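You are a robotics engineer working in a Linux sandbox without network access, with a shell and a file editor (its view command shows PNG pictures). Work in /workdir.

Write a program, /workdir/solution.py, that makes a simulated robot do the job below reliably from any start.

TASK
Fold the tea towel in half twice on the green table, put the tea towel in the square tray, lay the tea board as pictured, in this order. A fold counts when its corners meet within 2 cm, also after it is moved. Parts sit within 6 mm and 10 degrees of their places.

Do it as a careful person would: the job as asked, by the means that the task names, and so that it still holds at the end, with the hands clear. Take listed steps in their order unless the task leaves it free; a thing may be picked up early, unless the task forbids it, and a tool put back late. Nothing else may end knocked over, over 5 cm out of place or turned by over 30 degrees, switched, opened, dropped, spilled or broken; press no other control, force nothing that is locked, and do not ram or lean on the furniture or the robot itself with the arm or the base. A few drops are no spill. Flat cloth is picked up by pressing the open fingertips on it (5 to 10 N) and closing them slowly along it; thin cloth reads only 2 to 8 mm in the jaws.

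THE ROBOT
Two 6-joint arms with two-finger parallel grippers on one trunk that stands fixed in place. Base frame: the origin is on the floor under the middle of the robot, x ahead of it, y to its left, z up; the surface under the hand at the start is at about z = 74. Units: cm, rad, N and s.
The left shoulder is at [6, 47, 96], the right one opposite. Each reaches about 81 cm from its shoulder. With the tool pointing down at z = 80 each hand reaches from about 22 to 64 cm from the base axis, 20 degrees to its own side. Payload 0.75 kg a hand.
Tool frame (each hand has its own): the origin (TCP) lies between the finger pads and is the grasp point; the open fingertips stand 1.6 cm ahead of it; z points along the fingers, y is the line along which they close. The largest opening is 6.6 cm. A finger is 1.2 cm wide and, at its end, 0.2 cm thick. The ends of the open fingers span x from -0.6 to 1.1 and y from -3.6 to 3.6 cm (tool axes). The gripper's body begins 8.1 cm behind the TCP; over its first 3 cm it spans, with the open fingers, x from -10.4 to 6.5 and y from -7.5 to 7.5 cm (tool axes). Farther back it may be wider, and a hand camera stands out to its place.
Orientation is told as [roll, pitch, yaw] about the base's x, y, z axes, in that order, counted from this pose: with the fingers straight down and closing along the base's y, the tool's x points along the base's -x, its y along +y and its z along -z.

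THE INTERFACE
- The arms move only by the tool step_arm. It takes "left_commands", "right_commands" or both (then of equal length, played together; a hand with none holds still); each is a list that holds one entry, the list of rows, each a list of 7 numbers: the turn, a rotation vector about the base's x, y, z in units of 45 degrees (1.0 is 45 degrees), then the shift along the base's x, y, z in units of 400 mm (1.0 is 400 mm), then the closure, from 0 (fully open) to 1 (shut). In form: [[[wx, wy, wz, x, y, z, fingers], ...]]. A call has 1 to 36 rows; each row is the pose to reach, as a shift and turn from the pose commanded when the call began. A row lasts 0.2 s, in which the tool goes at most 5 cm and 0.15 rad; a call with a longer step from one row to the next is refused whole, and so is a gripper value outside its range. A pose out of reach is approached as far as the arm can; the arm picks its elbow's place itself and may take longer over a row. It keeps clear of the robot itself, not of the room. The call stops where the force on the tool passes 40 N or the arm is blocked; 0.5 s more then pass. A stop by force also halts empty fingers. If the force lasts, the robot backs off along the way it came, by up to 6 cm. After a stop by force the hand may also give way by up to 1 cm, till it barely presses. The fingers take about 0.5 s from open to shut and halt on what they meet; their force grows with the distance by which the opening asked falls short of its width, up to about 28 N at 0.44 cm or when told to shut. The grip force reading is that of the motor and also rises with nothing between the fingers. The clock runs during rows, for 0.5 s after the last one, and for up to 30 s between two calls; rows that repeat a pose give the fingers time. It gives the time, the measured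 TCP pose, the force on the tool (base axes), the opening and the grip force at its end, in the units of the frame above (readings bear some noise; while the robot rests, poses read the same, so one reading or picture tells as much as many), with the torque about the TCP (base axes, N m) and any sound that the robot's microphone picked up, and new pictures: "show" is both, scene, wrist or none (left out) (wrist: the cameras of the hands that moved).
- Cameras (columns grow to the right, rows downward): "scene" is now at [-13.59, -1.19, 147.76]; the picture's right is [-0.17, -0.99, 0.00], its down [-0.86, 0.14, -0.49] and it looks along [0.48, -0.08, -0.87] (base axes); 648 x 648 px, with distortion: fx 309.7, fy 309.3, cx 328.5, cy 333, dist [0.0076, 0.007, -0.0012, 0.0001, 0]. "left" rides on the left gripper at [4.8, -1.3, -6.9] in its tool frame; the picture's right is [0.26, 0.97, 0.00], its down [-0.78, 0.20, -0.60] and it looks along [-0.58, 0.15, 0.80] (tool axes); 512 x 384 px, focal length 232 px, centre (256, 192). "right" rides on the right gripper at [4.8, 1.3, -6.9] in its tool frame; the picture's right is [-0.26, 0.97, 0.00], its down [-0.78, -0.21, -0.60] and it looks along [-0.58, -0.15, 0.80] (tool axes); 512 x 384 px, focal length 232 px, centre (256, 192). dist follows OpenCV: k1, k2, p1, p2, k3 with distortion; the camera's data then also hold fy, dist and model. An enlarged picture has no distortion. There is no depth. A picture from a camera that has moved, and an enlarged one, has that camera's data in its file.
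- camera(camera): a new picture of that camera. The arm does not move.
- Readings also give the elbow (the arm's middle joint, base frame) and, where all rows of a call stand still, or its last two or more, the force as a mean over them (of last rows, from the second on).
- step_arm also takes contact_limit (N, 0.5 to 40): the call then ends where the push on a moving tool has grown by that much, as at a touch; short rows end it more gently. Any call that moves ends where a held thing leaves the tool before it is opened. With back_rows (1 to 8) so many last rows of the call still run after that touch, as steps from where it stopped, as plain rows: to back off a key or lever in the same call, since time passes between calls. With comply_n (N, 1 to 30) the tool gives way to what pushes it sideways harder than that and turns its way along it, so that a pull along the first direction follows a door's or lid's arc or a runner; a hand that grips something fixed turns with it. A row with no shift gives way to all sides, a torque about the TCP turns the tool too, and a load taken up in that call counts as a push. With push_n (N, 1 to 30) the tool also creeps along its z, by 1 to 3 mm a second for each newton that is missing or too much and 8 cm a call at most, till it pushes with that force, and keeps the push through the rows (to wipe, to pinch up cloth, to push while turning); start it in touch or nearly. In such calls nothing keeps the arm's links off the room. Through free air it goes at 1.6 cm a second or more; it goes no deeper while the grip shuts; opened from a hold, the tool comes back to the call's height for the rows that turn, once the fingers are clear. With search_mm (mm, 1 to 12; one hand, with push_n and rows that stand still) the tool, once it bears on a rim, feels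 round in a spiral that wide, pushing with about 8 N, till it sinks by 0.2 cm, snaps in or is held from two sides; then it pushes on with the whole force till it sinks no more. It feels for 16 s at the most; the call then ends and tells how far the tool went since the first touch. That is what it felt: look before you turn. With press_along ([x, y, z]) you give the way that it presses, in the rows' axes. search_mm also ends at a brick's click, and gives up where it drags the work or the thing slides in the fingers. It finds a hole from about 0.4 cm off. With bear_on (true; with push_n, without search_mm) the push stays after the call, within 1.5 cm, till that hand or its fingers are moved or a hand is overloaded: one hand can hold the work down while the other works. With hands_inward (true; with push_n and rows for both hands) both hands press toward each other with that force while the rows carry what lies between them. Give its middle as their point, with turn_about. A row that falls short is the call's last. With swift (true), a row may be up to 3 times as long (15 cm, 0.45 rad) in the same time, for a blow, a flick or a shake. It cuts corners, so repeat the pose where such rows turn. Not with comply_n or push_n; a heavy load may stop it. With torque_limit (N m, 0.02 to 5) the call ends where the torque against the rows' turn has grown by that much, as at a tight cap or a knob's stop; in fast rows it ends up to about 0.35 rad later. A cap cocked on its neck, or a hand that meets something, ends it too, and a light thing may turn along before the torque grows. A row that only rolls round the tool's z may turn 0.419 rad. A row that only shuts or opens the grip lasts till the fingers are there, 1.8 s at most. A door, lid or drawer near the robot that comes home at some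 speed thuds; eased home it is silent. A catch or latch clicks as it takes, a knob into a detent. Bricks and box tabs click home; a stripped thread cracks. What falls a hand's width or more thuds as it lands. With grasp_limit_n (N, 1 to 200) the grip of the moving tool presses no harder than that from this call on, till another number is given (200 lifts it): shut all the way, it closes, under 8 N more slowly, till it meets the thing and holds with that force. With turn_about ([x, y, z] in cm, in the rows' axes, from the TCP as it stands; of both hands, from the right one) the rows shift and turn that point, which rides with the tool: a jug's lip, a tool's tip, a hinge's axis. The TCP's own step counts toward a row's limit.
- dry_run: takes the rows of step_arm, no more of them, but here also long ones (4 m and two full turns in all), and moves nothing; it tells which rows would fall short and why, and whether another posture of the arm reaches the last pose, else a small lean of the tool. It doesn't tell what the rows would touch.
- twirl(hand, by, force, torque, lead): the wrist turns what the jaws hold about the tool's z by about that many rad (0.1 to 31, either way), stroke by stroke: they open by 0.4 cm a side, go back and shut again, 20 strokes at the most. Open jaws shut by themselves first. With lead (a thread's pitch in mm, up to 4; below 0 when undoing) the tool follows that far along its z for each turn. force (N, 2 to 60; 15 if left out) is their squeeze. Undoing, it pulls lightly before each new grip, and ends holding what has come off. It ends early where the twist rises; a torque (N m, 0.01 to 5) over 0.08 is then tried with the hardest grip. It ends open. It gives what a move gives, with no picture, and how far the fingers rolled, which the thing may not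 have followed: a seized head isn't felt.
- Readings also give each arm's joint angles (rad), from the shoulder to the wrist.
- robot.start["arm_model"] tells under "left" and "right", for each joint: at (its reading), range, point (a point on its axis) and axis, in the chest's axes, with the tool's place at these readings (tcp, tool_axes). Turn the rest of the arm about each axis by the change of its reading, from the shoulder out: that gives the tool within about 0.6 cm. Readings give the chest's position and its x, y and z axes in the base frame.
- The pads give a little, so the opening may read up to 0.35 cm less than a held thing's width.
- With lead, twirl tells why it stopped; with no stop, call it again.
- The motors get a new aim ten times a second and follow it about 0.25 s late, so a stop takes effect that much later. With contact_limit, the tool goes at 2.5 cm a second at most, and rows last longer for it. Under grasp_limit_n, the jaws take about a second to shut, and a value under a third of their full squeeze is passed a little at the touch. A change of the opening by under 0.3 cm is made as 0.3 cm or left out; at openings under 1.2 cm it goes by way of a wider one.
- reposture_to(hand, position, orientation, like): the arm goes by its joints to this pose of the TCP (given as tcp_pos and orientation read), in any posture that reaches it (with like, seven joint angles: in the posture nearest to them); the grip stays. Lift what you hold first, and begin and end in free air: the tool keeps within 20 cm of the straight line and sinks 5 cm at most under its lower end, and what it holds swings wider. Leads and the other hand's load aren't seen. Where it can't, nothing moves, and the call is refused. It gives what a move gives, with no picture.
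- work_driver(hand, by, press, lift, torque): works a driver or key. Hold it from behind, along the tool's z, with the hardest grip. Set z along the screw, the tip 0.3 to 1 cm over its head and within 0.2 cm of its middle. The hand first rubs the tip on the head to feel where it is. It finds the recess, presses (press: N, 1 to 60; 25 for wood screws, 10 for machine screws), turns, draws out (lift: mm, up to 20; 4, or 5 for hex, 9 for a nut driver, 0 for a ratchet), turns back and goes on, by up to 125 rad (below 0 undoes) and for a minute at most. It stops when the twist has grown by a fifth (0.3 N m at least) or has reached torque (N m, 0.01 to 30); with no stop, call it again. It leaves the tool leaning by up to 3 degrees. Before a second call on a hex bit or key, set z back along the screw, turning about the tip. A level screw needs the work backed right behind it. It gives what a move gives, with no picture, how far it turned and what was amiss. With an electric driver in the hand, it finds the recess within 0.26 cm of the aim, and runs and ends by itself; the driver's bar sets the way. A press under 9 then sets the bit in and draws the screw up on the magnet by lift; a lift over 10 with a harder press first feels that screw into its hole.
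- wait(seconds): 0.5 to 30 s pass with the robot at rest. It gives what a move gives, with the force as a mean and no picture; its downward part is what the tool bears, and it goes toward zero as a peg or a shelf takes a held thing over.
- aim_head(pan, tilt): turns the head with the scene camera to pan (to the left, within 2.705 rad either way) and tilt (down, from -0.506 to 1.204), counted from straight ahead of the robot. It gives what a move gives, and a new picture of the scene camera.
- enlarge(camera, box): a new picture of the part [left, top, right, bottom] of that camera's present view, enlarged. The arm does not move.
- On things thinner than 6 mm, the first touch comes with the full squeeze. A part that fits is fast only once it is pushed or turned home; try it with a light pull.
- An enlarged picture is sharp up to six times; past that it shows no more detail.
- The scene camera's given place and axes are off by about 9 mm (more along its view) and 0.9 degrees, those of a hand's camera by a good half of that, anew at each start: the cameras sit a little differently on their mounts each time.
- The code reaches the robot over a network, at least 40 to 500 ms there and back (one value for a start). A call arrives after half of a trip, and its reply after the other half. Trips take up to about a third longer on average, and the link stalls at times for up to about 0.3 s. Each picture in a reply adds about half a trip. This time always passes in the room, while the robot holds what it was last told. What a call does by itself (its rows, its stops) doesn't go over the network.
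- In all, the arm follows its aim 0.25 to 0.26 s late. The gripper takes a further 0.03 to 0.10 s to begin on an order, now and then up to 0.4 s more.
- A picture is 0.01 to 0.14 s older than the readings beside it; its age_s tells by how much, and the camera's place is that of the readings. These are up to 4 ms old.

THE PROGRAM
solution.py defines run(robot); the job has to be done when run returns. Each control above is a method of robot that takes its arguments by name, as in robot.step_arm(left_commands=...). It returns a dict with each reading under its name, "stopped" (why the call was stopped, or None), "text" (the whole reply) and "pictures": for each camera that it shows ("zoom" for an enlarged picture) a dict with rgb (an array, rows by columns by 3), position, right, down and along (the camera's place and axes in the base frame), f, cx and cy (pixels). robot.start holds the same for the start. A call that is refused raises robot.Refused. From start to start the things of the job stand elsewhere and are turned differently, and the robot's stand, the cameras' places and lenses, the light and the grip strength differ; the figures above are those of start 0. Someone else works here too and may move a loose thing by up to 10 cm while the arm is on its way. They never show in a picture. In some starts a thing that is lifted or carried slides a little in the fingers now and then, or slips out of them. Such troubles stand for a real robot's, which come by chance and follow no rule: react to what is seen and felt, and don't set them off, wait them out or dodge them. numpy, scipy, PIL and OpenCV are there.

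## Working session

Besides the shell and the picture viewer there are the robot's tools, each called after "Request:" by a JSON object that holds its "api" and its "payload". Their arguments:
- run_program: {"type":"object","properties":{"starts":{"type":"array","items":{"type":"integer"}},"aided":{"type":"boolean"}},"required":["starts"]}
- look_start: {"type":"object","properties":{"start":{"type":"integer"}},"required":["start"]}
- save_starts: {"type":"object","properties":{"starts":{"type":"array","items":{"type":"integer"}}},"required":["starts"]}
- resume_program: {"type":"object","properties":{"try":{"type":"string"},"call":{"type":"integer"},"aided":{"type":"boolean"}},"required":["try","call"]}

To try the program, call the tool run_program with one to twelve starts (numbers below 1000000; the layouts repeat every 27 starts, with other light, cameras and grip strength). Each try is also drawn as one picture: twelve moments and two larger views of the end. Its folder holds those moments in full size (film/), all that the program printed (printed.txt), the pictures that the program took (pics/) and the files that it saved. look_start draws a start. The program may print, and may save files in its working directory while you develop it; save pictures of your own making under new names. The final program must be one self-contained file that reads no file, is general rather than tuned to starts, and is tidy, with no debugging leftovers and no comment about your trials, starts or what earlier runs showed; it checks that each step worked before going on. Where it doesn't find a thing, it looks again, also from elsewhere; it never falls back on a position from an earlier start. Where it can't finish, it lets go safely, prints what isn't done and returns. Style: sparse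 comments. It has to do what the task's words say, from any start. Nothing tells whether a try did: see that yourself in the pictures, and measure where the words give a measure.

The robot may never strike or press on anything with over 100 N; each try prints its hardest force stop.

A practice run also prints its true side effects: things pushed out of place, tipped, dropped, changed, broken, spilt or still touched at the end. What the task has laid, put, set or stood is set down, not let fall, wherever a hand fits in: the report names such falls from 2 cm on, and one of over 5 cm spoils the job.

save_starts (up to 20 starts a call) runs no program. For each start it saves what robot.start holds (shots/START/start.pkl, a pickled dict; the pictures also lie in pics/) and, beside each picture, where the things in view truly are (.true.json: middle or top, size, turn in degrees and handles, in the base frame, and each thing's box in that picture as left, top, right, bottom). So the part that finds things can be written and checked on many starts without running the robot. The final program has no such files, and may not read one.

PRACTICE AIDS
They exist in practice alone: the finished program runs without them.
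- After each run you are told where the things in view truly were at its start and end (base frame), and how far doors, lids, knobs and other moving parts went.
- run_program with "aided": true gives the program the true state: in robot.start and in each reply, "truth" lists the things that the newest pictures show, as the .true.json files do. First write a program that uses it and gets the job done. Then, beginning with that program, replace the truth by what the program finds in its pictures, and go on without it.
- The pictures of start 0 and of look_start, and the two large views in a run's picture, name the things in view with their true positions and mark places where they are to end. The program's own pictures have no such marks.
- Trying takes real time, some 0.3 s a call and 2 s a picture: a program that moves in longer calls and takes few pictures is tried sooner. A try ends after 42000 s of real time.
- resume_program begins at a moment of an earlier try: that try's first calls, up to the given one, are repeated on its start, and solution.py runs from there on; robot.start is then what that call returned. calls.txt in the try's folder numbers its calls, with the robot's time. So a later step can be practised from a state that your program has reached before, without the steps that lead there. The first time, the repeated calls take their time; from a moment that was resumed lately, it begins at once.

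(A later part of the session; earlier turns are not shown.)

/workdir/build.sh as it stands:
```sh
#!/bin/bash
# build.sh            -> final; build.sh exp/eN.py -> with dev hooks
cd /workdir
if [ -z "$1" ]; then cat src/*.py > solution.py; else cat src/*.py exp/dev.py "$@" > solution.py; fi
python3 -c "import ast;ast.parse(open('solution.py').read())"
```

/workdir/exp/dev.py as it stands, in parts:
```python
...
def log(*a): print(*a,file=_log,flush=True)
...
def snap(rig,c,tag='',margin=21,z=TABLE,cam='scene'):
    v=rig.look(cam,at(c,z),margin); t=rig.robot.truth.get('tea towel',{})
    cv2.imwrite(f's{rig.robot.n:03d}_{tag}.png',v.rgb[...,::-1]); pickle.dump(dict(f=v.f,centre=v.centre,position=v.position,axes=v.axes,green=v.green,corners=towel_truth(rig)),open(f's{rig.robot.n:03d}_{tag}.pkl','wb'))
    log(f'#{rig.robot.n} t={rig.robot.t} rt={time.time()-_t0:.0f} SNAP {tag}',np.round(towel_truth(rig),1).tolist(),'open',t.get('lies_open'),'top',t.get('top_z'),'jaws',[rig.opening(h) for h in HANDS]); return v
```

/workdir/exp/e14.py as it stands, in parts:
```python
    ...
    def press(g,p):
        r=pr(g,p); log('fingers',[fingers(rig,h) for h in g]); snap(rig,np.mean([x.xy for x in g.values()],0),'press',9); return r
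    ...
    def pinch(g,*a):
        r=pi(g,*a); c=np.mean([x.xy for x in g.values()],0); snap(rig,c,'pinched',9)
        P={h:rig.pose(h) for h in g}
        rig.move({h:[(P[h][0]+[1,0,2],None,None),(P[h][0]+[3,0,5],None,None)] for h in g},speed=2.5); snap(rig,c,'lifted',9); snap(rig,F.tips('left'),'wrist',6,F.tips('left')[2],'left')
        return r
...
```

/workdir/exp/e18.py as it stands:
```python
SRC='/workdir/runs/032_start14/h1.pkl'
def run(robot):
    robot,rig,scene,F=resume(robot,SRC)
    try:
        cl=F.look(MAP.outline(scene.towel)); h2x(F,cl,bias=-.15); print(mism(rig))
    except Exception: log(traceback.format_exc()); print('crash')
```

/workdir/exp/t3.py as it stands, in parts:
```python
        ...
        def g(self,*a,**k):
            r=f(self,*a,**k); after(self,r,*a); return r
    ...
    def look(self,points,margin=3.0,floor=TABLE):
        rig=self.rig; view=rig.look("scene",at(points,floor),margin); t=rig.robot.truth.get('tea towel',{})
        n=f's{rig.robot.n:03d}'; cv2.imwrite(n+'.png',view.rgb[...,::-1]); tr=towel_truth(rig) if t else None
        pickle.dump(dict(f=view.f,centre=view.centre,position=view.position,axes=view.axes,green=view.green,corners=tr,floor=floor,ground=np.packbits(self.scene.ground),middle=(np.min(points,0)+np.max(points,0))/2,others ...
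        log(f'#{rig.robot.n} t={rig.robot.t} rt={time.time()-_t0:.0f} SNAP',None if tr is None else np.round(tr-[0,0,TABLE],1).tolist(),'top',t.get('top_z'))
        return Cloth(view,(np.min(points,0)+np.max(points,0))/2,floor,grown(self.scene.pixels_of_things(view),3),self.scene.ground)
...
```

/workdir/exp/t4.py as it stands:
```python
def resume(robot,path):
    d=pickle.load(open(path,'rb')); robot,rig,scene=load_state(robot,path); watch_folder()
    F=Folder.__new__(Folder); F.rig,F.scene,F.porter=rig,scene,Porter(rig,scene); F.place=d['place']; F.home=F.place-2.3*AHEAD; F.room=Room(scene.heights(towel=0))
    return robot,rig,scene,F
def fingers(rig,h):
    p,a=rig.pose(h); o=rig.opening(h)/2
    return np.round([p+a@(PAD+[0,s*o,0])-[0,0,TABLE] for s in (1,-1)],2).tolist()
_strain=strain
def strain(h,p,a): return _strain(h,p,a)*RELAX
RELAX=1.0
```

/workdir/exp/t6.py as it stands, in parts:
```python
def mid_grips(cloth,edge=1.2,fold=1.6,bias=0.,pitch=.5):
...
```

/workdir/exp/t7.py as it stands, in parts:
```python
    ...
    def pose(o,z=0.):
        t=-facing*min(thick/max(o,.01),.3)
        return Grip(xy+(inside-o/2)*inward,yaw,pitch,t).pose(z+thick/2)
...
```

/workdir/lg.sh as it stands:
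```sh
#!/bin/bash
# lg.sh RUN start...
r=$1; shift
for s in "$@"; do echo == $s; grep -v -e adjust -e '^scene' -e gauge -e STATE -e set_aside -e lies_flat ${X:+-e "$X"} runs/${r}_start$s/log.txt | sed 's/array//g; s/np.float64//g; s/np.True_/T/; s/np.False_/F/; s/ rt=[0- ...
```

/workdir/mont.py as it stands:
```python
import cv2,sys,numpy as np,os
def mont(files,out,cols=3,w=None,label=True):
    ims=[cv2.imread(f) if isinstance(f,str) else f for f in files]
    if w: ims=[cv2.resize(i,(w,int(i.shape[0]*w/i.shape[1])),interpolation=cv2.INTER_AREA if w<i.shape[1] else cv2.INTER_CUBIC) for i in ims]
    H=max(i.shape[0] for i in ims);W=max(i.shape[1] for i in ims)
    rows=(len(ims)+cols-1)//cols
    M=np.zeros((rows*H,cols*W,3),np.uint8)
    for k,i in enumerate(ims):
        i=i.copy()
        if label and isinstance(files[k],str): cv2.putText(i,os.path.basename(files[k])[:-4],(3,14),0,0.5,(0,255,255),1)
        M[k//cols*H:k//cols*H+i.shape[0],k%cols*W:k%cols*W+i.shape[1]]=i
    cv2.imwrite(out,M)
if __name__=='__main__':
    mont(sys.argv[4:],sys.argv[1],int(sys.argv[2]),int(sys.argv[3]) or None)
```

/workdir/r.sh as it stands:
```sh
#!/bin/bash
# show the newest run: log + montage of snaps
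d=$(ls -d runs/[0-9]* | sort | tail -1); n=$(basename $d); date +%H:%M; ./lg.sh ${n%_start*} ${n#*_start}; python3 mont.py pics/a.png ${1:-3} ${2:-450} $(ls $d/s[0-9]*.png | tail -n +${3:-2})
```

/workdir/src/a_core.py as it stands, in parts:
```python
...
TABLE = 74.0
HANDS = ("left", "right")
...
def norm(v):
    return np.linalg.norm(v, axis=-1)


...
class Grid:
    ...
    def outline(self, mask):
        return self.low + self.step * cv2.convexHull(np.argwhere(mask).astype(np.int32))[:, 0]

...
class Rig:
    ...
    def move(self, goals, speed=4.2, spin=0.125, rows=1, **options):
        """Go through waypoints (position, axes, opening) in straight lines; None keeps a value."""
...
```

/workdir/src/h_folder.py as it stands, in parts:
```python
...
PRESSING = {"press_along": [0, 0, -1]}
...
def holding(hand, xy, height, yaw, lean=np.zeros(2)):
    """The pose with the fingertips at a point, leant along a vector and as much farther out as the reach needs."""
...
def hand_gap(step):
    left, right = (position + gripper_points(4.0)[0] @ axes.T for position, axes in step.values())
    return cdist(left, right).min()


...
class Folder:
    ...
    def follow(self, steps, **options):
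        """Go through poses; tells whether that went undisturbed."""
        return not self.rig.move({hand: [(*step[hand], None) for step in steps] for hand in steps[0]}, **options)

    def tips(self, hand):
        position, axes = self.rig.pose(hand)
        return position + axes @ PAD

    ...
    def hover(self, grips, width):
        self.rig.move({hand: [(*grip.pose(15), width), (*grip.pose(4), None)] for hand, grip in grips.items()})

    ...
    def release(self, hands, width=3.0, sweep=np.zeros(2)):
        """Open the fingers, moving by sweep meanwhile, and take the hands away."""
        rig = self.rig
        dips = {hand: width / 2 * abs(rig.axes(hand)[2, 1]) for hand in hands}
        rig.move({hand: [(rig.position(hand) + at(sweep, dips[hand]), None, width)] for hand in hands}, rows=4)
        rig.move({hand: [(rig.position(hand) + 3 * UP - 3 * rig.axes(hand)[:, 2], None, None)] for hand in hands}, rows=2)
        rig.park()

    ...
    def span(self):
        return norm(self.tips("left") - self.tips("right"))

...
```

```bash
cd /workdir; cat src/g_cloth.py; ./r.sh 4 400 2
```

```text
# ---------------------------------------------------------------- seeing the towel

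TOWEL = 28.5
CHECK = 3.45
PACE = 0.25


def printed(u, v):
    """How dark the checks are at places on the towel, counted from its white corner."""
    first, second = (np.clip(0.5 + (0.775 - np.abs((w + 0.45) % CHECK - CHECK / 2)) / 0.2, 0, 1) for w in (u, v))
    return first + second + 1.2 * first * second


def standardised(samples):
    return unit(samples - samples.mean(-1, keepdims=True))


def patch(along, across, step=0.2):
    return Grid((along[0], across[0]), (along[1] + 0.01, across[1] + 0.01), step).xy.reshape(-1, 2)


def left_of(direction):
    return np.stack([-direction[..., 1], direction[..., 0]], -1)


def crossing(first, second):
    """Where two lines meet, each given as a point and a normal."""
    return np.linalg.solve([first[1], second[1]], [first[0] @ first[1], second[0] @ second[1]])


class Cloth:
    """The towel seen from above: its outline, counter-clockwise, and where that is hem and corner."""

    def __init__(self, view, centre, floor, others, ground):
        self.grid = grid = Grid(centre[:2] - 30, centre[:2] + 30, 0.1)
        red, light, blue = np.moveaxis(grid.rectify(view, view.levels, floor + 0.1), -1, 0)
        self.ink = blue - red - light
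        self.mask = towel_patch(view, grid, others, ground[MAP.index(grid.xy)], floor + 0.1)
        if not self.mask.any():
            raise Trouble("the towel is not in sight")
        contours = cv2.findContours(np.uint8(self.mask.T), cv2.RETR_EXTERNAL, cv2.CHAIN_APPROX_NONE)[0]
        points = grid.low + grid.step * max(contours, key=len)[::-1, 0]
        points = ndimage.gaussian_filter1d(points, 1.5, axis=0, mode="wrap")
        way = np.cumsum(norm(points - np.roll(points, 1, 0)))
        self.outline = np.stack([np.interp(np.arange(way[0], way[-1], PACE), way, v) for v in points.T], 1)
        self.tangents = unit(ndimage.gaussian_filter1d(self.outline, 1 / PACE, axis=0, order=1, mode="wrap"))
        self.middle = grid.xy[self.mask].mean(0)

    def likeness(self, origins, directions, points, patterns):
        """How well patches laid at origins along directions match each pattern, at best over small turns and shifts."""
        best = -1.0
        for angle in (-0.14, -0.07, 0.0, 0.07, 0.14):
            along = heading(angle_of(directions) + angle)[:, None]
            for shift in (-0.15, 0.0, 0.15):
                xy = origins[:, None] + points[:, :1] * along + (points[:, 1:] + shift) * left_of(along)
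                seen = sample(self.ink, (xy - self.grid.low)[..., ::-1] / self.grid.step)
                best = np.maximum(best, standardised(seen) @ standardised(patterns).T)
        return best

    @cached_property
    def hems(self):
        """For each point of the outline, its likeness to the towel's white hem and to its blue one."""
        points = patch((-1.9, 1.9), (0.15, 2.95))
        u, v = points.T
        patterns = [printed(u + phase, depth) for depth in (v, TOWEL - v) for phase in np.arange(16) * CHECK / 16]
        return self.likeness(self.outline, self.tangents, points, np.array(patterns)).reshape(-1, 2, 16).max(-1)

    @cached_property
    def tips(self):
        """The outline's sharp points as (index, turn of the outline there, likeness to a corner of the towel)."""
        arm = int(2.2 / PACE)
        onward, back = (unit(np.roll(self.outline, -k, 0) - self.outline) for k in (arm, -arm))
        bend = wrap(angle_of(onward) - angle_of(-back))
        index = np.flatnonzero((bend > 0.7) & (bend == ndimage.maximum_filter1d(bend, 2 * arm + 1, mode="wrap")))
        points = patch((0.15, 3.0), (0.15, 3.0))
        u, v = points.T
        patterns = np.array([printed(a, b) for a in (u, TOWEL - u) for b in (v, TOWEL - v)])
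        along = heading(angle_of(onward + back)[index] - np.pi / 4)
        match = np.max([self.likeness(self.outline[index] + shift * along, along, points, patterns)
                        for shift in (-0.3, -0.15, 0.0)], (0, 2))
        return list(zip(index, bend[index], match))

    def pairs(self):
        """Pairs of outline points to lift the towel by, the best first: (worth, first, second, known to be taut).

        Points on a hem are better than points on a fold, and best if they lie on the same hem.
        """
        count, likeness, kind = len(self.outline), self.hems.max(1), self.hems.argmax(1)
        corners, tips = (np.array([index for index, _, match in self.tips if match > least], int) for least in (0.9, 0.72))
        cramped = 4 - np.min(cdist(self.outline, self.outline[tips]), 1, initial=4)
        first, second = np.mgrid[:count:2, :count:2].reshape(2, -1)
        chord, steps = self.outline[second] - self.outline[first], (second - first) % count
        length, hem = norm(chord), np.clip((likeness - 0.72) / 0.18, 0, 1)
        askew = sum(np.abs(wrap(angle_of(self.tangents[index]) - angle_of(chord))) for index in (first, second))
        hemmed = np.cumsum(np.tile(likeness > 0.85, 2)) * PACE
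        hemmed = hemmed[first + steps] - hemmed[first]
        same = ((kind[first] == kind[second]) & (steps * PACE < 27)
                & np.all((corners - first[:, None]) % count > steps[:, None], 1))
        straight = np.clip(1.2 - askew, 0, 1)
        alone = 5 * hem - 1.2 * cramped
        worth = (0.5 * np.minimum(length, 41 - length) + alone[first] + alone[second]
                 + same * hem[first] * hem[second] * (3 + straight * (5 + 0.3 * np.minimum(hemmed, 20))))
        worth[(length < 9) | (length > 26) | (2 * steps > count)] = -np.inf
        taut = same & (straight == 1) & (hemmed > length - 2)
        while worth.max(initial=-np.inf) > -np.inf:
            best = np.argmax(worth)
            yield worth[best], first[best], second[best], taut[best]
            worth[np.abs(first - first[best]) + np.abs(second - second[best]) < 2.5 / PACE] = -np.inf

    def side(self, outward, low=-0.35, high=0.35):
        """A line along part of the side that faces a direction, as a point and its outward normal."""
        ahead, aside = self.outline @ outward, self.outline @ left_of(outward)
        share = (aside - aside.min()) / np.ptp(aside) - 0.5
        facing = (share > low) & (share < high) & (self.tangents @ left_of(outward) > 0.7)
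        points = self.outline[facing & (ahead > np.max(ahead[facing], initial=-np.inf) - 3)]
        if len(points) < 6:
            raise Trouble("the towel has no straight side")
        dx, dy, x, y = cv2.fitLine(np.float32(points), cv2.DIST_L1, 0, 0.01, 0.01)[:, 0].astype(float)
        normal = np.array([dy, -dx])
        return np.array([x, y]), normal * np.sign(normal @ outward)

    @cached_property
    def corners(self):
        """Where the four sides meet: near left, near right, far right, far left."""
        yaw = wrap(4 * enclosing_box(self.outline)[0][2]) / 4
        sides = [self.side(heading(yaw + quarter * np.pi / 2)) for quarter in (1, 2, 3, 0)]
        return np.array([crossing(sides[k], sides[(k + 1) % 4]) for k in range(4)])

    def flaws(self, width, length):
        """How far the sides differ from a rectangle's, how far the outline strays, and the worst lack at a corner."""
        corners = self.corners
        sides = np.roll(corners, -1, 0) - corners
        inside = np.min([(self.outline - corner) @ left_of(unit(side)) for corner, side in zip(corners, sides)], 0)
        lack = [norm(self.outline - corner).min() for corner in corners]
        return norm(sides) - [width, length, width, length], np.abs(inside).max(), max(lack)

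    def stripe_edge(self, point, along, inward):
        """The border between two stripes nearest to a point of the hem."""
        shifts = np.arange(-0.7, 0.71, 0.05)
        xy = point + shifts[:, None, None] * along + np.arange(0.6, 4, 0.1)[:, None] * inward
        ahead, behind = (self.grid.read(self.ink, xy + way * along).mean(1) for way in (0.15, -0.15))
        return point + shifts[np.argmax(np.abs(ahead - behind))] * along
07:18
== 14
#167 t=309.9 SNAP [[26.4, 6.2, 0.1], [55.0, 6.0, 0.1], [55.0, 6.4, 0.2], [26.5, 6.3, 0.2]] top 75.0
left middle [40.93 6.71] [41.03 6.7 ]
right middle [40.97 -7.49] [41.07 -7.5 ]
#172 t=326.1 pinch True [('right', ([40.81, -3.99]), 90, 34, 'tip-aim', ([0.53, 0.45, 0.45]), 0.61)]
#174 t=327.5 SNAP exposed [[28.3, 4.6, 74.1], [53.0, 4.6, 74.1], [52.9, 4.9, 74.2], [28.4, 4.7, 74.2]] open 0.44 top 78.7 jaws [6.35, 0.32]
#175 t=327.5 SNAP [[28.3, 4.6, 0.1], [52.9, 4.6, 0.1], [52.9, 4.9, 0.2], [28.4, 4.7, 0.2]] top 78.7
hem moved 1.3069937377368444
gap 4.6987385544590365
#180 t=336.0 SNAP land [[28.4, 4.5, 74.1], [52.8, 4.4, 74.1], [52.7, 4.8, 74.2], [28.5, 4.6, 74.2]] open 0.43 top 78.9 jaws [3.69, 0.32]
#182 t=343.9 SNAP shut [[28.8, 4.6, 74.1], [51.9, 4.8, 74.1], [51.8, 5.1, 74.2], [28.9, 4.7, 74.2]] open 0.42 top 79.0 jaws [0.67, 0.32]
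lt [40.59 5.62] [41.34 -3.54]
#184 t=345.3 SNAP up [[30.9, 6.6, 74.1], [51.6, 6.0, 74.1], [51.7, 6.4, 74.1], [31.2, 6.8, 74.2]] open 0.35 top 81.3 jaws [0.4, 0.32]
#186 t=348.7 SNAP hang [[28.3, 7.4, 78.6], [29.0, 7.0, 78.7], [29.5, 8.5, 79.5], [28.2, 7.6, 79.6]] open 0.1 top 92.7 jaws [0.4, 0.32]
strain [0.0, 0.0, 0.0, (0.07), (0.1)] [(2.8), (2.4), (1.8), (1.5), (1.5)]
#188 t=353.2 SNAP laid [[32.8, 7.0, 74.1], [35.8, 6.4, 74.5], [36.2, 8.5, 74.7], [33.0, 7.2, 74.2]] open 0.24 top 78.5 jaws [0.4, 0.32]
#192 t=360.5 SNAP done [[32.5, 7.0, 74.1], [35.6, 6.6, 74.5], [36.2, 8.5, 74.7], [32.6, 7.1, 74.3]] open 0.27 top 77.4 jaws [6.59, 6.35]
```

```bash
cd /workdir; d=$(ls -d runs/046*); ls $d; python3 mont.py pics/a.png 2 700 $d/s184_up.png $d/s186_hang.png $d/s188_laid.png $d/s192_done.png
```

```text
calls.txt
film
film.png
log.txt
pics
printed.txt
s167.pkl
s167.png
s174_exposed.pkl
s174_exposed.png
s175.pkl
s175.png
s180_land.pkl
s180_land.png
s182_shut.pkl
s182_shut.png
s184_up.pkl
s184_up.png
s186_hang.pkl
s186_hang.png
s188_laid.pkl
s188_laid.png
s192_done.pkl
s192_done.png
solution.py
```

View /workdir/pics/a.png

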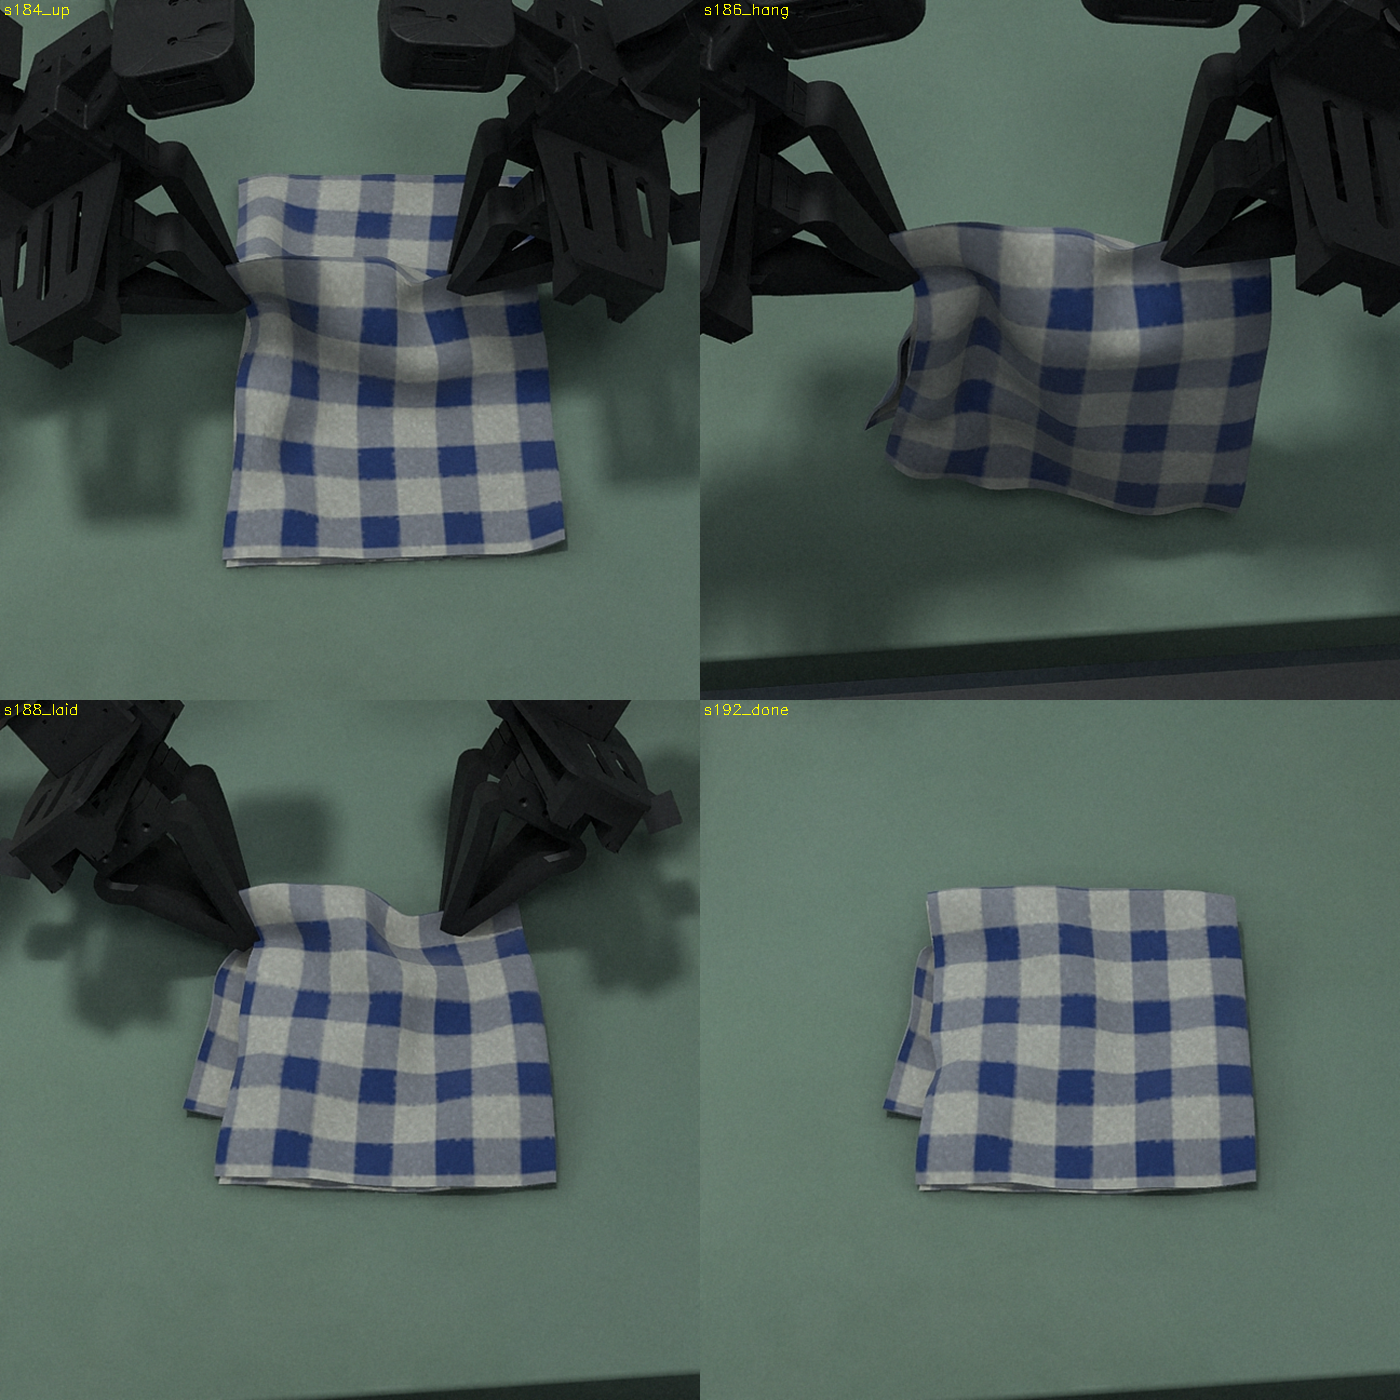

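```bash
cd /workdir
cat > exp/t8.py <<'E'
def h2x(F,cloth,d=3.5,lift=4.5,pull=1.5,w=3.7,wl=3.7,pl=.65,pr=.6,inside=.7,end=44.,back=.25,slack=-.1,bias=0.,drop=.7,low=.8,wo=2.0):
    rig=F.rig; grips,across,ahead=mid_grips(cloth,edge=0,fold=d,bias=bias); R=grips['right']; R.pitch=pr; L=grips['left']; L.pitch=pl
    F.pinch({'right':R},w)
    def hold(g,h,xy,z,b=0.): return holding(h,xy,z,g.yaw,g.lean-b*ahead)
    rt=F.tips('right')[:2]
    F.follow([{'right':hold(R,'right',rt,2)},{'right':hold(R,'right',rt+pull*across,lift)}],speed=1.5); snap(rig,L.xy+4*across,'exposed',12)
    cl=F.look(cloth.corners); near=cl.outline[(np.abs((cl.outline-L.xy)@ahead)<2)&(np.abs((cl.outline-L.xy)@across)<5)]
    off=np.median((near-L.xy)@across); log('hem moved',off); L.xy=L.xy+(off+inside)*across
    log('gap',hand_gap({'left':L.pose(),'right':rig.pose('right')}))
    F.hover({'left':L},wl); F.press({'left':L},6); snap(rig,L.xy,'land',4,TABLE+1,'left')
    rig.move({'left': [(None, None, 0.0)]},rows=6, push_n=6, grasp_limit_n=200, **PRESSING); snap(rig,L.xy,'shut',4,TABLE+1,'left')
    lt=F.tips('left')[:2]-max(off,pull)*across+slack*across; log('lt',lt,rt); e=end-rt[0]; lt=lt+((rt-lt)@ahead)*ahead; c=(lt+rt)/2
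    def step(a,z,b=0.): return {'left':hold(L,'left',lt+a*ahead,max(z-drop,min(z,low)),b),'right':hold(R,'right',rt+a*ahead,z,b)}
    F.follow([step(0,4.5)],speed=1.5); snap(rig,c,'up',12)
    F.follow([step(0,10),step(0,16),step(e-14.5,16),step(e-14.5,16),step(e-14.5,16)],speed=2.5); snap(rig,c+(e-13)*ahead,'hang',12,TABLE+8)
    st=[step(e+a,z,b*back) for a,z,b in ((-14.5,13.5,0),(-7.5,7.5,.4),(-3,3.5,.8),(0,1.7,1),(0.1,low,1))]; log('strain',[round(strain('left',*s['left']),2) for s in st],[round(hand_gap(s),1) for s in st])
    F.follow(st,speed=1.5); snap(rig,c+(e-5)*ahead,'laid',12); log([fingers(rig,h) for h in HANDS])
    s=step(e+wo/2,low,back*.7); rig.move({h:[(*s[h],wo)] for h in HANDS},rows=4)
    F.follow([step(e+wo/2+4.5,low,0)],speed=1.0); snap(rig,c+(e-5)*ahead,'drawn',12); log([fingers(rig,h) for h in HANDS])
    F.release(HANDS,wo); snap(rig,c+(e-5)*ahead,'done',11)
E
./build.sh exp/t3.py exp/t4.py exp/t6.py exp/t7.py exp/t8.py exp/e18.py
```

```text
(no output)
```

Request:
{"api": "resume_program", "payload": {"try": "032_start14", "call": 166, "aided": true}}

```text
start 14: the program ran to its end; ended at 353 s after 29 calls; force stops 0; side effects: none; picture: runs/047_start14/film.png
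truly, at the start (base frame, cm): tea towel middle [50.2, -4.2, 75.9], its own corners [[45.4, 4.7, 74.1], [46.4, -7.1, 74.1], [57.8, -11.8, 74.1], [59.2, 6.2, 74.1]], 34% lying open; green table top [58.8, 25.0, 74.0], turned 90.0 degrees; basket top [56.6, 32.5, 74.5], turned -88.0 degrees; bamboo tea board middle [43.8, -33.5, 75.1], turned -90.0 degrees; cup stand middle [32.3, 32.2, 74.6], turned -50.0 degrees; celadon cup middle [33.9, 41.7, 76.0], turned 36.0 degrees; cup stand middle [35.4, 7.7, 74.6], turned -57.0 degrees; celadon cup middle [41.1, 33.1, 76.0], turned -87.0 degrees; cup stand middle [28.7, 20.9, 74.6], turned -93.0 degrees; celadon cup middle [50.2, 12.7, 76.0], turned 129.0 degrees; small clay pot middle [72.6, -35.0, 76.8], turned 148.0 degrees; steel infuser middle [64.6, 11.3, 75.8], turned 162.0 degrees; clay lid middle [51.5, -14.4, 75.5], turned 83.0 degrees; square tray middle [56.6, 32.5, 75.5], turned -88.0 degrees; thumb nut middle [35.8, 48.0, 74.5], turned -90.0 degrees; circuit board middle [43.8, 50.5, 75.0], turned -90.0 degrees
truly, at the end (base frame, cm): tea towel middle [41.6, 1.0, 74.4], its own corners [[36.1, 9.1, 74.2], [36.2, 8.3, 74.1], [36.7, 8.7, 74.1], [37.7, 9.5, 74.4]], 28% lying open; green table top [58.8, 25.0, 74.0], turned 90.0 degrees; basket top [56.6, 32.5, 74.5], turned -88.0 degrees; bamboo tea board middle [43.8, -33.5, 75.1], turned -90.0 degrees; cup stand middle [32.3, 32.2, 74.6], turned -50.0 degrees; celadon cup middle [33.9, 41.7, 76.0], turned 36.0 degrees; cup stand middle [36.4, 23.7, 74.6], turned -47.0 degrees; celadon cup middle [41.1, 33.1, 76.0], turned -87.0 degrees; cup stand middle [28.7, 20.9, 74.6], turned -93.0 degrees; celadon cup middle [41.6, 40.5, 76.0], turned 129.0 degrees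; small clay pot middle [72.6, -35.0, 76.8], turned 148.0 degrees; steel infuser middle [64.6, 11.3, 75.8], turned 162.0 degrees; clay lid middle [63.5, -40.7, 75.5], turned 54.0 degrees; thumb nut middle [30.8, 48.0, 74.5], turned -90.0 degrees; thumb nut middle [35.8, 48.0, 74.5], turned -90.0 degrees; thumb nut middle [30.8, 53.0, 74.5], turned -90.0 degrees
[0.6, 0.7, 0.8, 1.3, 1.7, 1.9]
```

```bash
cd /workdir; ./r.sh 4 400 3
```

```text
07:26
== 14
#167 t=309.9 SNAP [[26.4, 6.2, 0.1], [55.0, 6.0, 0.1], [55.0, 6.4, 0.2], [26.5, 6.3, 0.2]] top 75.0
left middle [40.93 6.71] [41.03 6.7 ]
right middle [40.97 -7.49] [41.07 -7.5 ]
#172 t=320.7 pinch True [('right', ([40.81, -3.99]), 90, 34, 'tip-aim', ([0.6 , 0.46, 0.46]), 0.34)]
#174 t=322.1 SNAP exposed [[28.2, 4.6, 74.1], [52.9, 4.6, 74.1], [52.9, 5.0, 74.2], [28.4, 4.7, 74.2]] open 0.44 top 78.6 jaws [6.35, 0.32]
#175 t=322.1 SNAP [[28.3, 4.6, 0.1], [52.9, 4.6, 0.1], [52.8, 5.0, 0.2], [28.4, 4.7, 0.2]] top 78.6
hem moved 1.2809600851752774
gap 4.606617752067932
#180 t=330.1 SNAP land [[28.5, 4.6, 74.1], [52.6, 4.5, 74.1], [52.6, 4.9, 74.2], [28.7, 4.7, 74.2]] open 0.43 top 78.7 jaws [3.62, 0.32]
#182 t=332.7 SNAP shut [[29.6, 5.2, 74.1], [52.2, 4.7, 74.1], [51.5, 5.4, 74.1], [29.9, 5.3, 74.2]] open 0.41 top 78.8 jaws [0.43, 0.32]
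lt [41.06 5.69] [41.41 -3.53]
#184 t=334.1 SNAP up [[29.8, 5.8, 74.1], [51.7, 5.9, 74.1], [51.1, 6.6, 74.1], [30.1, 6.0, 74.2]] open 0.37 top 79.6 jaws [0.41, 0.32]
#186 t=337.5 SNAP hang [[29.8, 6.6, 77.2], [30.9, 7.2, 77.4], [31.4, 7.4, 77.5], [29.3, 6.1, 77.6]] open 0.08 top 91.2 jaws [0.41, 0.32]
strain [0.0, 0.0, 0.0, 0.0, 0.0] [(2.9), (2.7), (2.5), (2.3), (2.3)]
#188 t=341.9 SNAP laid [[32.7, 7.7, 74.1], [33.4, 6.8, 74.2], [33.7, 7.4, 74.1], [32.7, 7.4, 74.3]] open 0.24 top 77.7 jaws [0.41, 0.32]
[[[44.28, 5.54, 1.36], [43.88, 5.57, 1.45]], [[44.14, -3.54, 1.31], [44.45, -3.52, 1.24]]]
#191 t=345.1 SNAP drawn [[35.3, 9.1, 74.2], [35.4, 8.2, 74.1], [35.9, 8.7, 74.1], [36.9, 9.4, 74.3]] open 0.28 top 76.0 jaws [2.03, 2.05]
[[[50.54, 5.59, 0.86], [48.51, 5.59, 0.85]], [[48.57, -3.45, 0.78], [50.62, -3.44, 0.77]]]
#195 t=352.3 SNAP done [[35.4, 9.1, 74.2], [35.5, 8.3, 74.1], [36.0, 8.7, 74.1], [37.0, 9.5, 74.4]] open 0.28 top 76.0 jaws [6.61, 6.35]
```

View /workdir/pics/a.png

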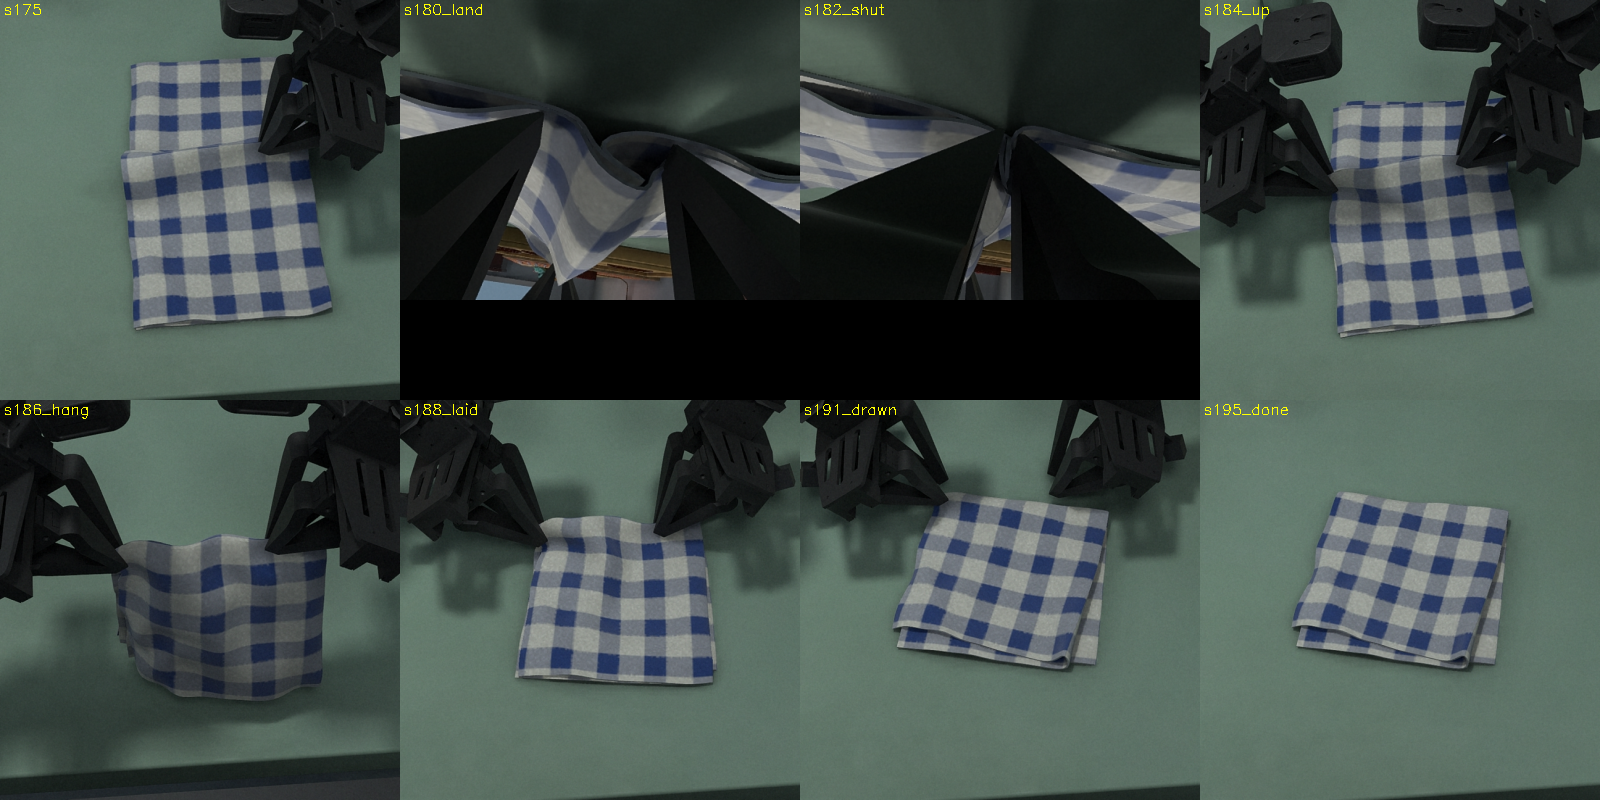

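```bash
cd /workdir
cat > exp/t8.py <<'E'
def h2x(F,cloth,d=2.6,lift=4.0,pull=1.3,w=3.7,wl=3.7,pl=.75,pr=.56,pl2=.58,inside=.7,end=44.,back=.3,slack=-.4,bias=0.,drop=.7,low=.8,wo=3.2):
    rig=F.rig; grips,across,ahead=mid_grips(cloth,edge=0,fold=d,bias=bias); R=grips['right']; R.pitch=pr; L=grips['left']; L.pitch=pl
    F.pinch({'right':R},w)
    def hold(g,h,xy,z,b=0.): return holding(h,xy,z,g.yaw,g.lean-b*ahead)
    rt=F.tips('right')[:2]
    F.follow([{'right':hold(R,'right',rt,2)},{'right':hold(R,'right',rt+pull*across,lift)}],speed=1.5)
    cl=F.look(cloth.corners); near=cl.outline[(np.abs((cl.outline-L.xy)@ahead)<2)&(np.abs((cl.outline-L.xy)@across)<5)]
    off=np.median((near-L.xy)@across); log('hem moved',off); L.xy=L.xy+(off+inside)*across
    log('gap',hand_gap({'left':L.pose(),'right':rig.pose('right')}))
    F.hover({'left':L},wl); snap(rig,L.xy,'over',5,TABLE+1,'left'); F.press({'left':L},6); snap(rig,L.xy,'land',4,TABLE+1,'left')
    rig.move({'left': [(None, None, 0.0)]},rows=6, push_n=6, grasp_limit_n=200, **PRESSING); snap(rig,L.xy,'shut',4,TABLE+1,'left')
    lt=F.tips('left')[:2]-max(off,pull)*across+slack*across; log('lt',lt,rt); e=end-rt[0]; lt=lt+((rt-lt)@ahead)*ahead; c=(lt+rt)/2; L.pitch=pl2
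    def step(a,z,b=0.): return {'left':hold(L,'left',lt+a*ahead,max(z-drop,min(z,low)),b),'right':hold(R,'right',rt+a*ahead,z,b)}
    F.follow([step(0,4.5)],speed=1.5); snap(rig,c,'up',12); log('span',F.span(),norm(lt-rt))
    F.follow([step(0,10),step(0,16),step(e-14.5,16),step(e-14.5,16),step(e-14.5,16)],speed=2.5); snap(rig,c+(e-13)*ahead,'hang',12,TABLE+8)
    st=[step(e+a,z,b*back) for a,z,b in ((-14.5,13.5,0),(-7.5,7.5,.4),(-3,3.5,.8),(0,1.7,1),(0.1,low,1))]; log('strain',[round(strain('left',*s['left']),2) for s in st],[round(hand_gap(s),1) for s in st])
    F.follow(st,speed=1.5); snap(rig,c+(e-5)*ahead,'laid',12); log([fingers(rig,h) for h in HANDS])
    F.release(HANDS,wo,wo/2*ahead); snap(rig,c+(e-5)*ahead,'done',11)
E
./build.sh exp/t3.py exp/t4.py exp/t6.py exp/t7.py exp/t8.py exp/e18.py
```

```text
(no output)
```

Request:
{"api": "resume_program", "payload": {"try": "032_start14", "call": 166, "aided": true}}

```text
start 14: the program ran to its end; ended at 360 s after 26 calls; force stops 0; side effects: none; picture: runs/048_start14/film.png
truly, at the start (base frame, cm): tea towel middle [50.2, -4.2, 75.9], its own corners [[45.4, 4.7, 74.1], [46.4, -7.1, 74.1], [57.8, -11.8, 74.1], [59.2, 6.2, 74.1]], 34% lying open; green table top [58.8, 25.0, 74.0], turned 90.0 degrees; basket top [56.6, 32.5, 74.5], turned -88.0 degrees; bamboo tea board middle [43.8, -33.5, 75.1], turned -90.0 degrees; cup stand middle [32.3, 32.2, 74.6], turned -50.0 degrees; celadon cup middle [33.9, 41.7, 76.0], turned 36.0 degrees; cup stand middle [35.4, 7.7, 74.6], turned -57.0 degrees; celadon cup middle [41.1, 33.1, 76.0], turned -87.0 degrees; cup stand middle [28.7, 20.9, 74.6], turned -93.0 degrees; celadon cup middle [50.2, 12.7, 76.0], turned 129.0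 degrees; small clay pot middle [72.6, -35.0, 76.8], turned 148.0 degrees; steel infuser middle [64.6, 11.3, 75.8], turned 162.0 degrees; clay lid middle [51.5, -14.4, 75.5], turned 83.0 degrees; square tray middle [56.6, 32.5, 75.5], turned -88.0 degrees; thumb nut middle [35.8, 48.0, 74.5], turned -90.0 degrees; circuit board middle [43.8, 50.5, 75.0], turned -90.0 degrees
truly, at the end (base frame, cm): tea towel middle [39.5, 0.5, 74.4], its own corners [[33.1, 7.9, 74.2], [33.5, 7.4, 74.1], [34.8, 8.2, 74.1], [33.2, 7.6, 74.4]], 26% lying open; green table top [58.8, 25.0, 74.0], turned 90.0 degrees; basket top [56.6, 32.5, 74.5], turned -88.0 degrees; bamboo tea board middle [43.8, -33.5, 75.1], turned -90.0 degrees; cup stand middle [32.3, 32.2, 74.6], turned -50.0 degrees; celadon cup middle [33.9, 41.7, 76.0], turned 36.0 degrees; cup stand middle [36.4, 23.7, 74.6], turned -47.0 degrees; celadon cup middle [41.1, 33.1, 76.0], turned -87.0 degrees; cup stand middle [28.7, 20.9, 74.6], turned -93.0 degrees; celadon cup middle [41.6, 40.5, 76.0], turned 129.0 degrees; small clay pot middle [72.6, -35.0, 76.8], turned 148.0 degrees; steel infuser middle [64.6, 11.3, 75.8], turned 162.0 degrees; clay lid middle [63.5, -40.7, 75.5], turned 54.0 degrees; thumb nut middle [30.8, 48.0, 74.5], turned -90.0 degrees; thumb nut middle [35.8, 48.0, 74.5], turned -90.0 degrees; thumb nut middle [30.8, 53.0, 74.5], turned -90.0 degrees
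[0.4, 0.5, 0.6, 1.5, 1.7, 1.7]
```

```bash
cd /workdir; ./r.sh 4 400 2
```

```text
07:35
== 14
#167 t=309.9 SNAP [[26.4, 6.2, 0.1], [55.0, 6.0, 0.1], [55.0, 6.4, 0.2], [26.5, 6.3, 0.2]] top 75.0
left middle [40.93 6.71] [41.03 6.7 ]
right middle [40.97 -7.49] [41.07 -7.5 ]
#172 t=326.4 pinch True [('right', ([40.81, -4.89]), 90, 32, 'tip-aim', ([0.59, 0.54, 0.42]), 0.56)]
#174 t=327.9 SNAP [[27.8, 4.6, 0.1], [53.7, 4.4, 0.1], [53.7, 4.8, 0.2], [27.9, 4.7, 0.2]] top 78.1
hem moved 1.0815989444850813
gap 5.657853567005973
#176 t=332.3 SNAP over [[27.8, 4.6, 74.1], [53.7, 4.4, 74.1], [53.6, 4.7, 74.2], [27.9, 4.7, 74.2]] open 0.45 top 78.2 jaws [3.85, 0.54]
#180 t=336.6 SNAP land [[27.9, 4.6, 74.1], [53.6, 4.3, 74.1], [53.5, 4.6, 74.2], [28.1, 4.7, 74.2]] open 0.44 top 78.3 jaws [3.58, 0.54]
#182 t=343.6 SNAP shut [[29.6, 5.6, 74.1], [52.2, 5.0, 74.1], [52.2, 5.3, 74.2], [29.8, 5.7, 74.2]] open 0.41 top 78.4 jaws [0.56, 0.54]
lt [41.14 6.02] [41.41 -4.35]
#184 t=345.0 SNAP up [[29.8, 6.0, 74.1], [51.7, 6.5, 74.1], [51.7, 6.8, 74.2], [30.0, 6.1, 74.2]] open 0.38 top 79.6 jaws [0.52, 0.54]
span 11.101699203435244 10.373329528206886
#186 t=348.4 SNAP hang [[28.2, 7.6, 77.0], [29.6, 7.5, 77.1], [30.3, 8.2, 78.0], [28.1, 7.0, 77.3]] open 0.07 top 91.4 jaws [0.52, 0.54]
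strain [0.0, 0.0, 0.0, 0.0, 0.0] [(2.6), (2.3), (2.0), (1.9), (1.8)]
#188 t=352.8 SNAP laid [[32.5, 7.9, 74.2], [32.9, 7.5, 74.1], [34.2, 8.3, 74.1], [32.6, 7.6, 74.4]] open 0.24 top 77.9 jaws [0.52, 0.52]
[[[44.45, 5.71, 1.26], [43.95, 5.75, 1.4]], [[43.92, -4.31, 1.4], [44.42, -4.27, 1.26]]]
#192 t=360.0 SNAP done [[32.4, 7.9, 74.2], [32.8, 7.4, 74.1], [34.1, 8.2, 74.1], [32.5, 7.6, 74.4]] open 0.26 top 76.4 jaws [6.35, 6.37]
```

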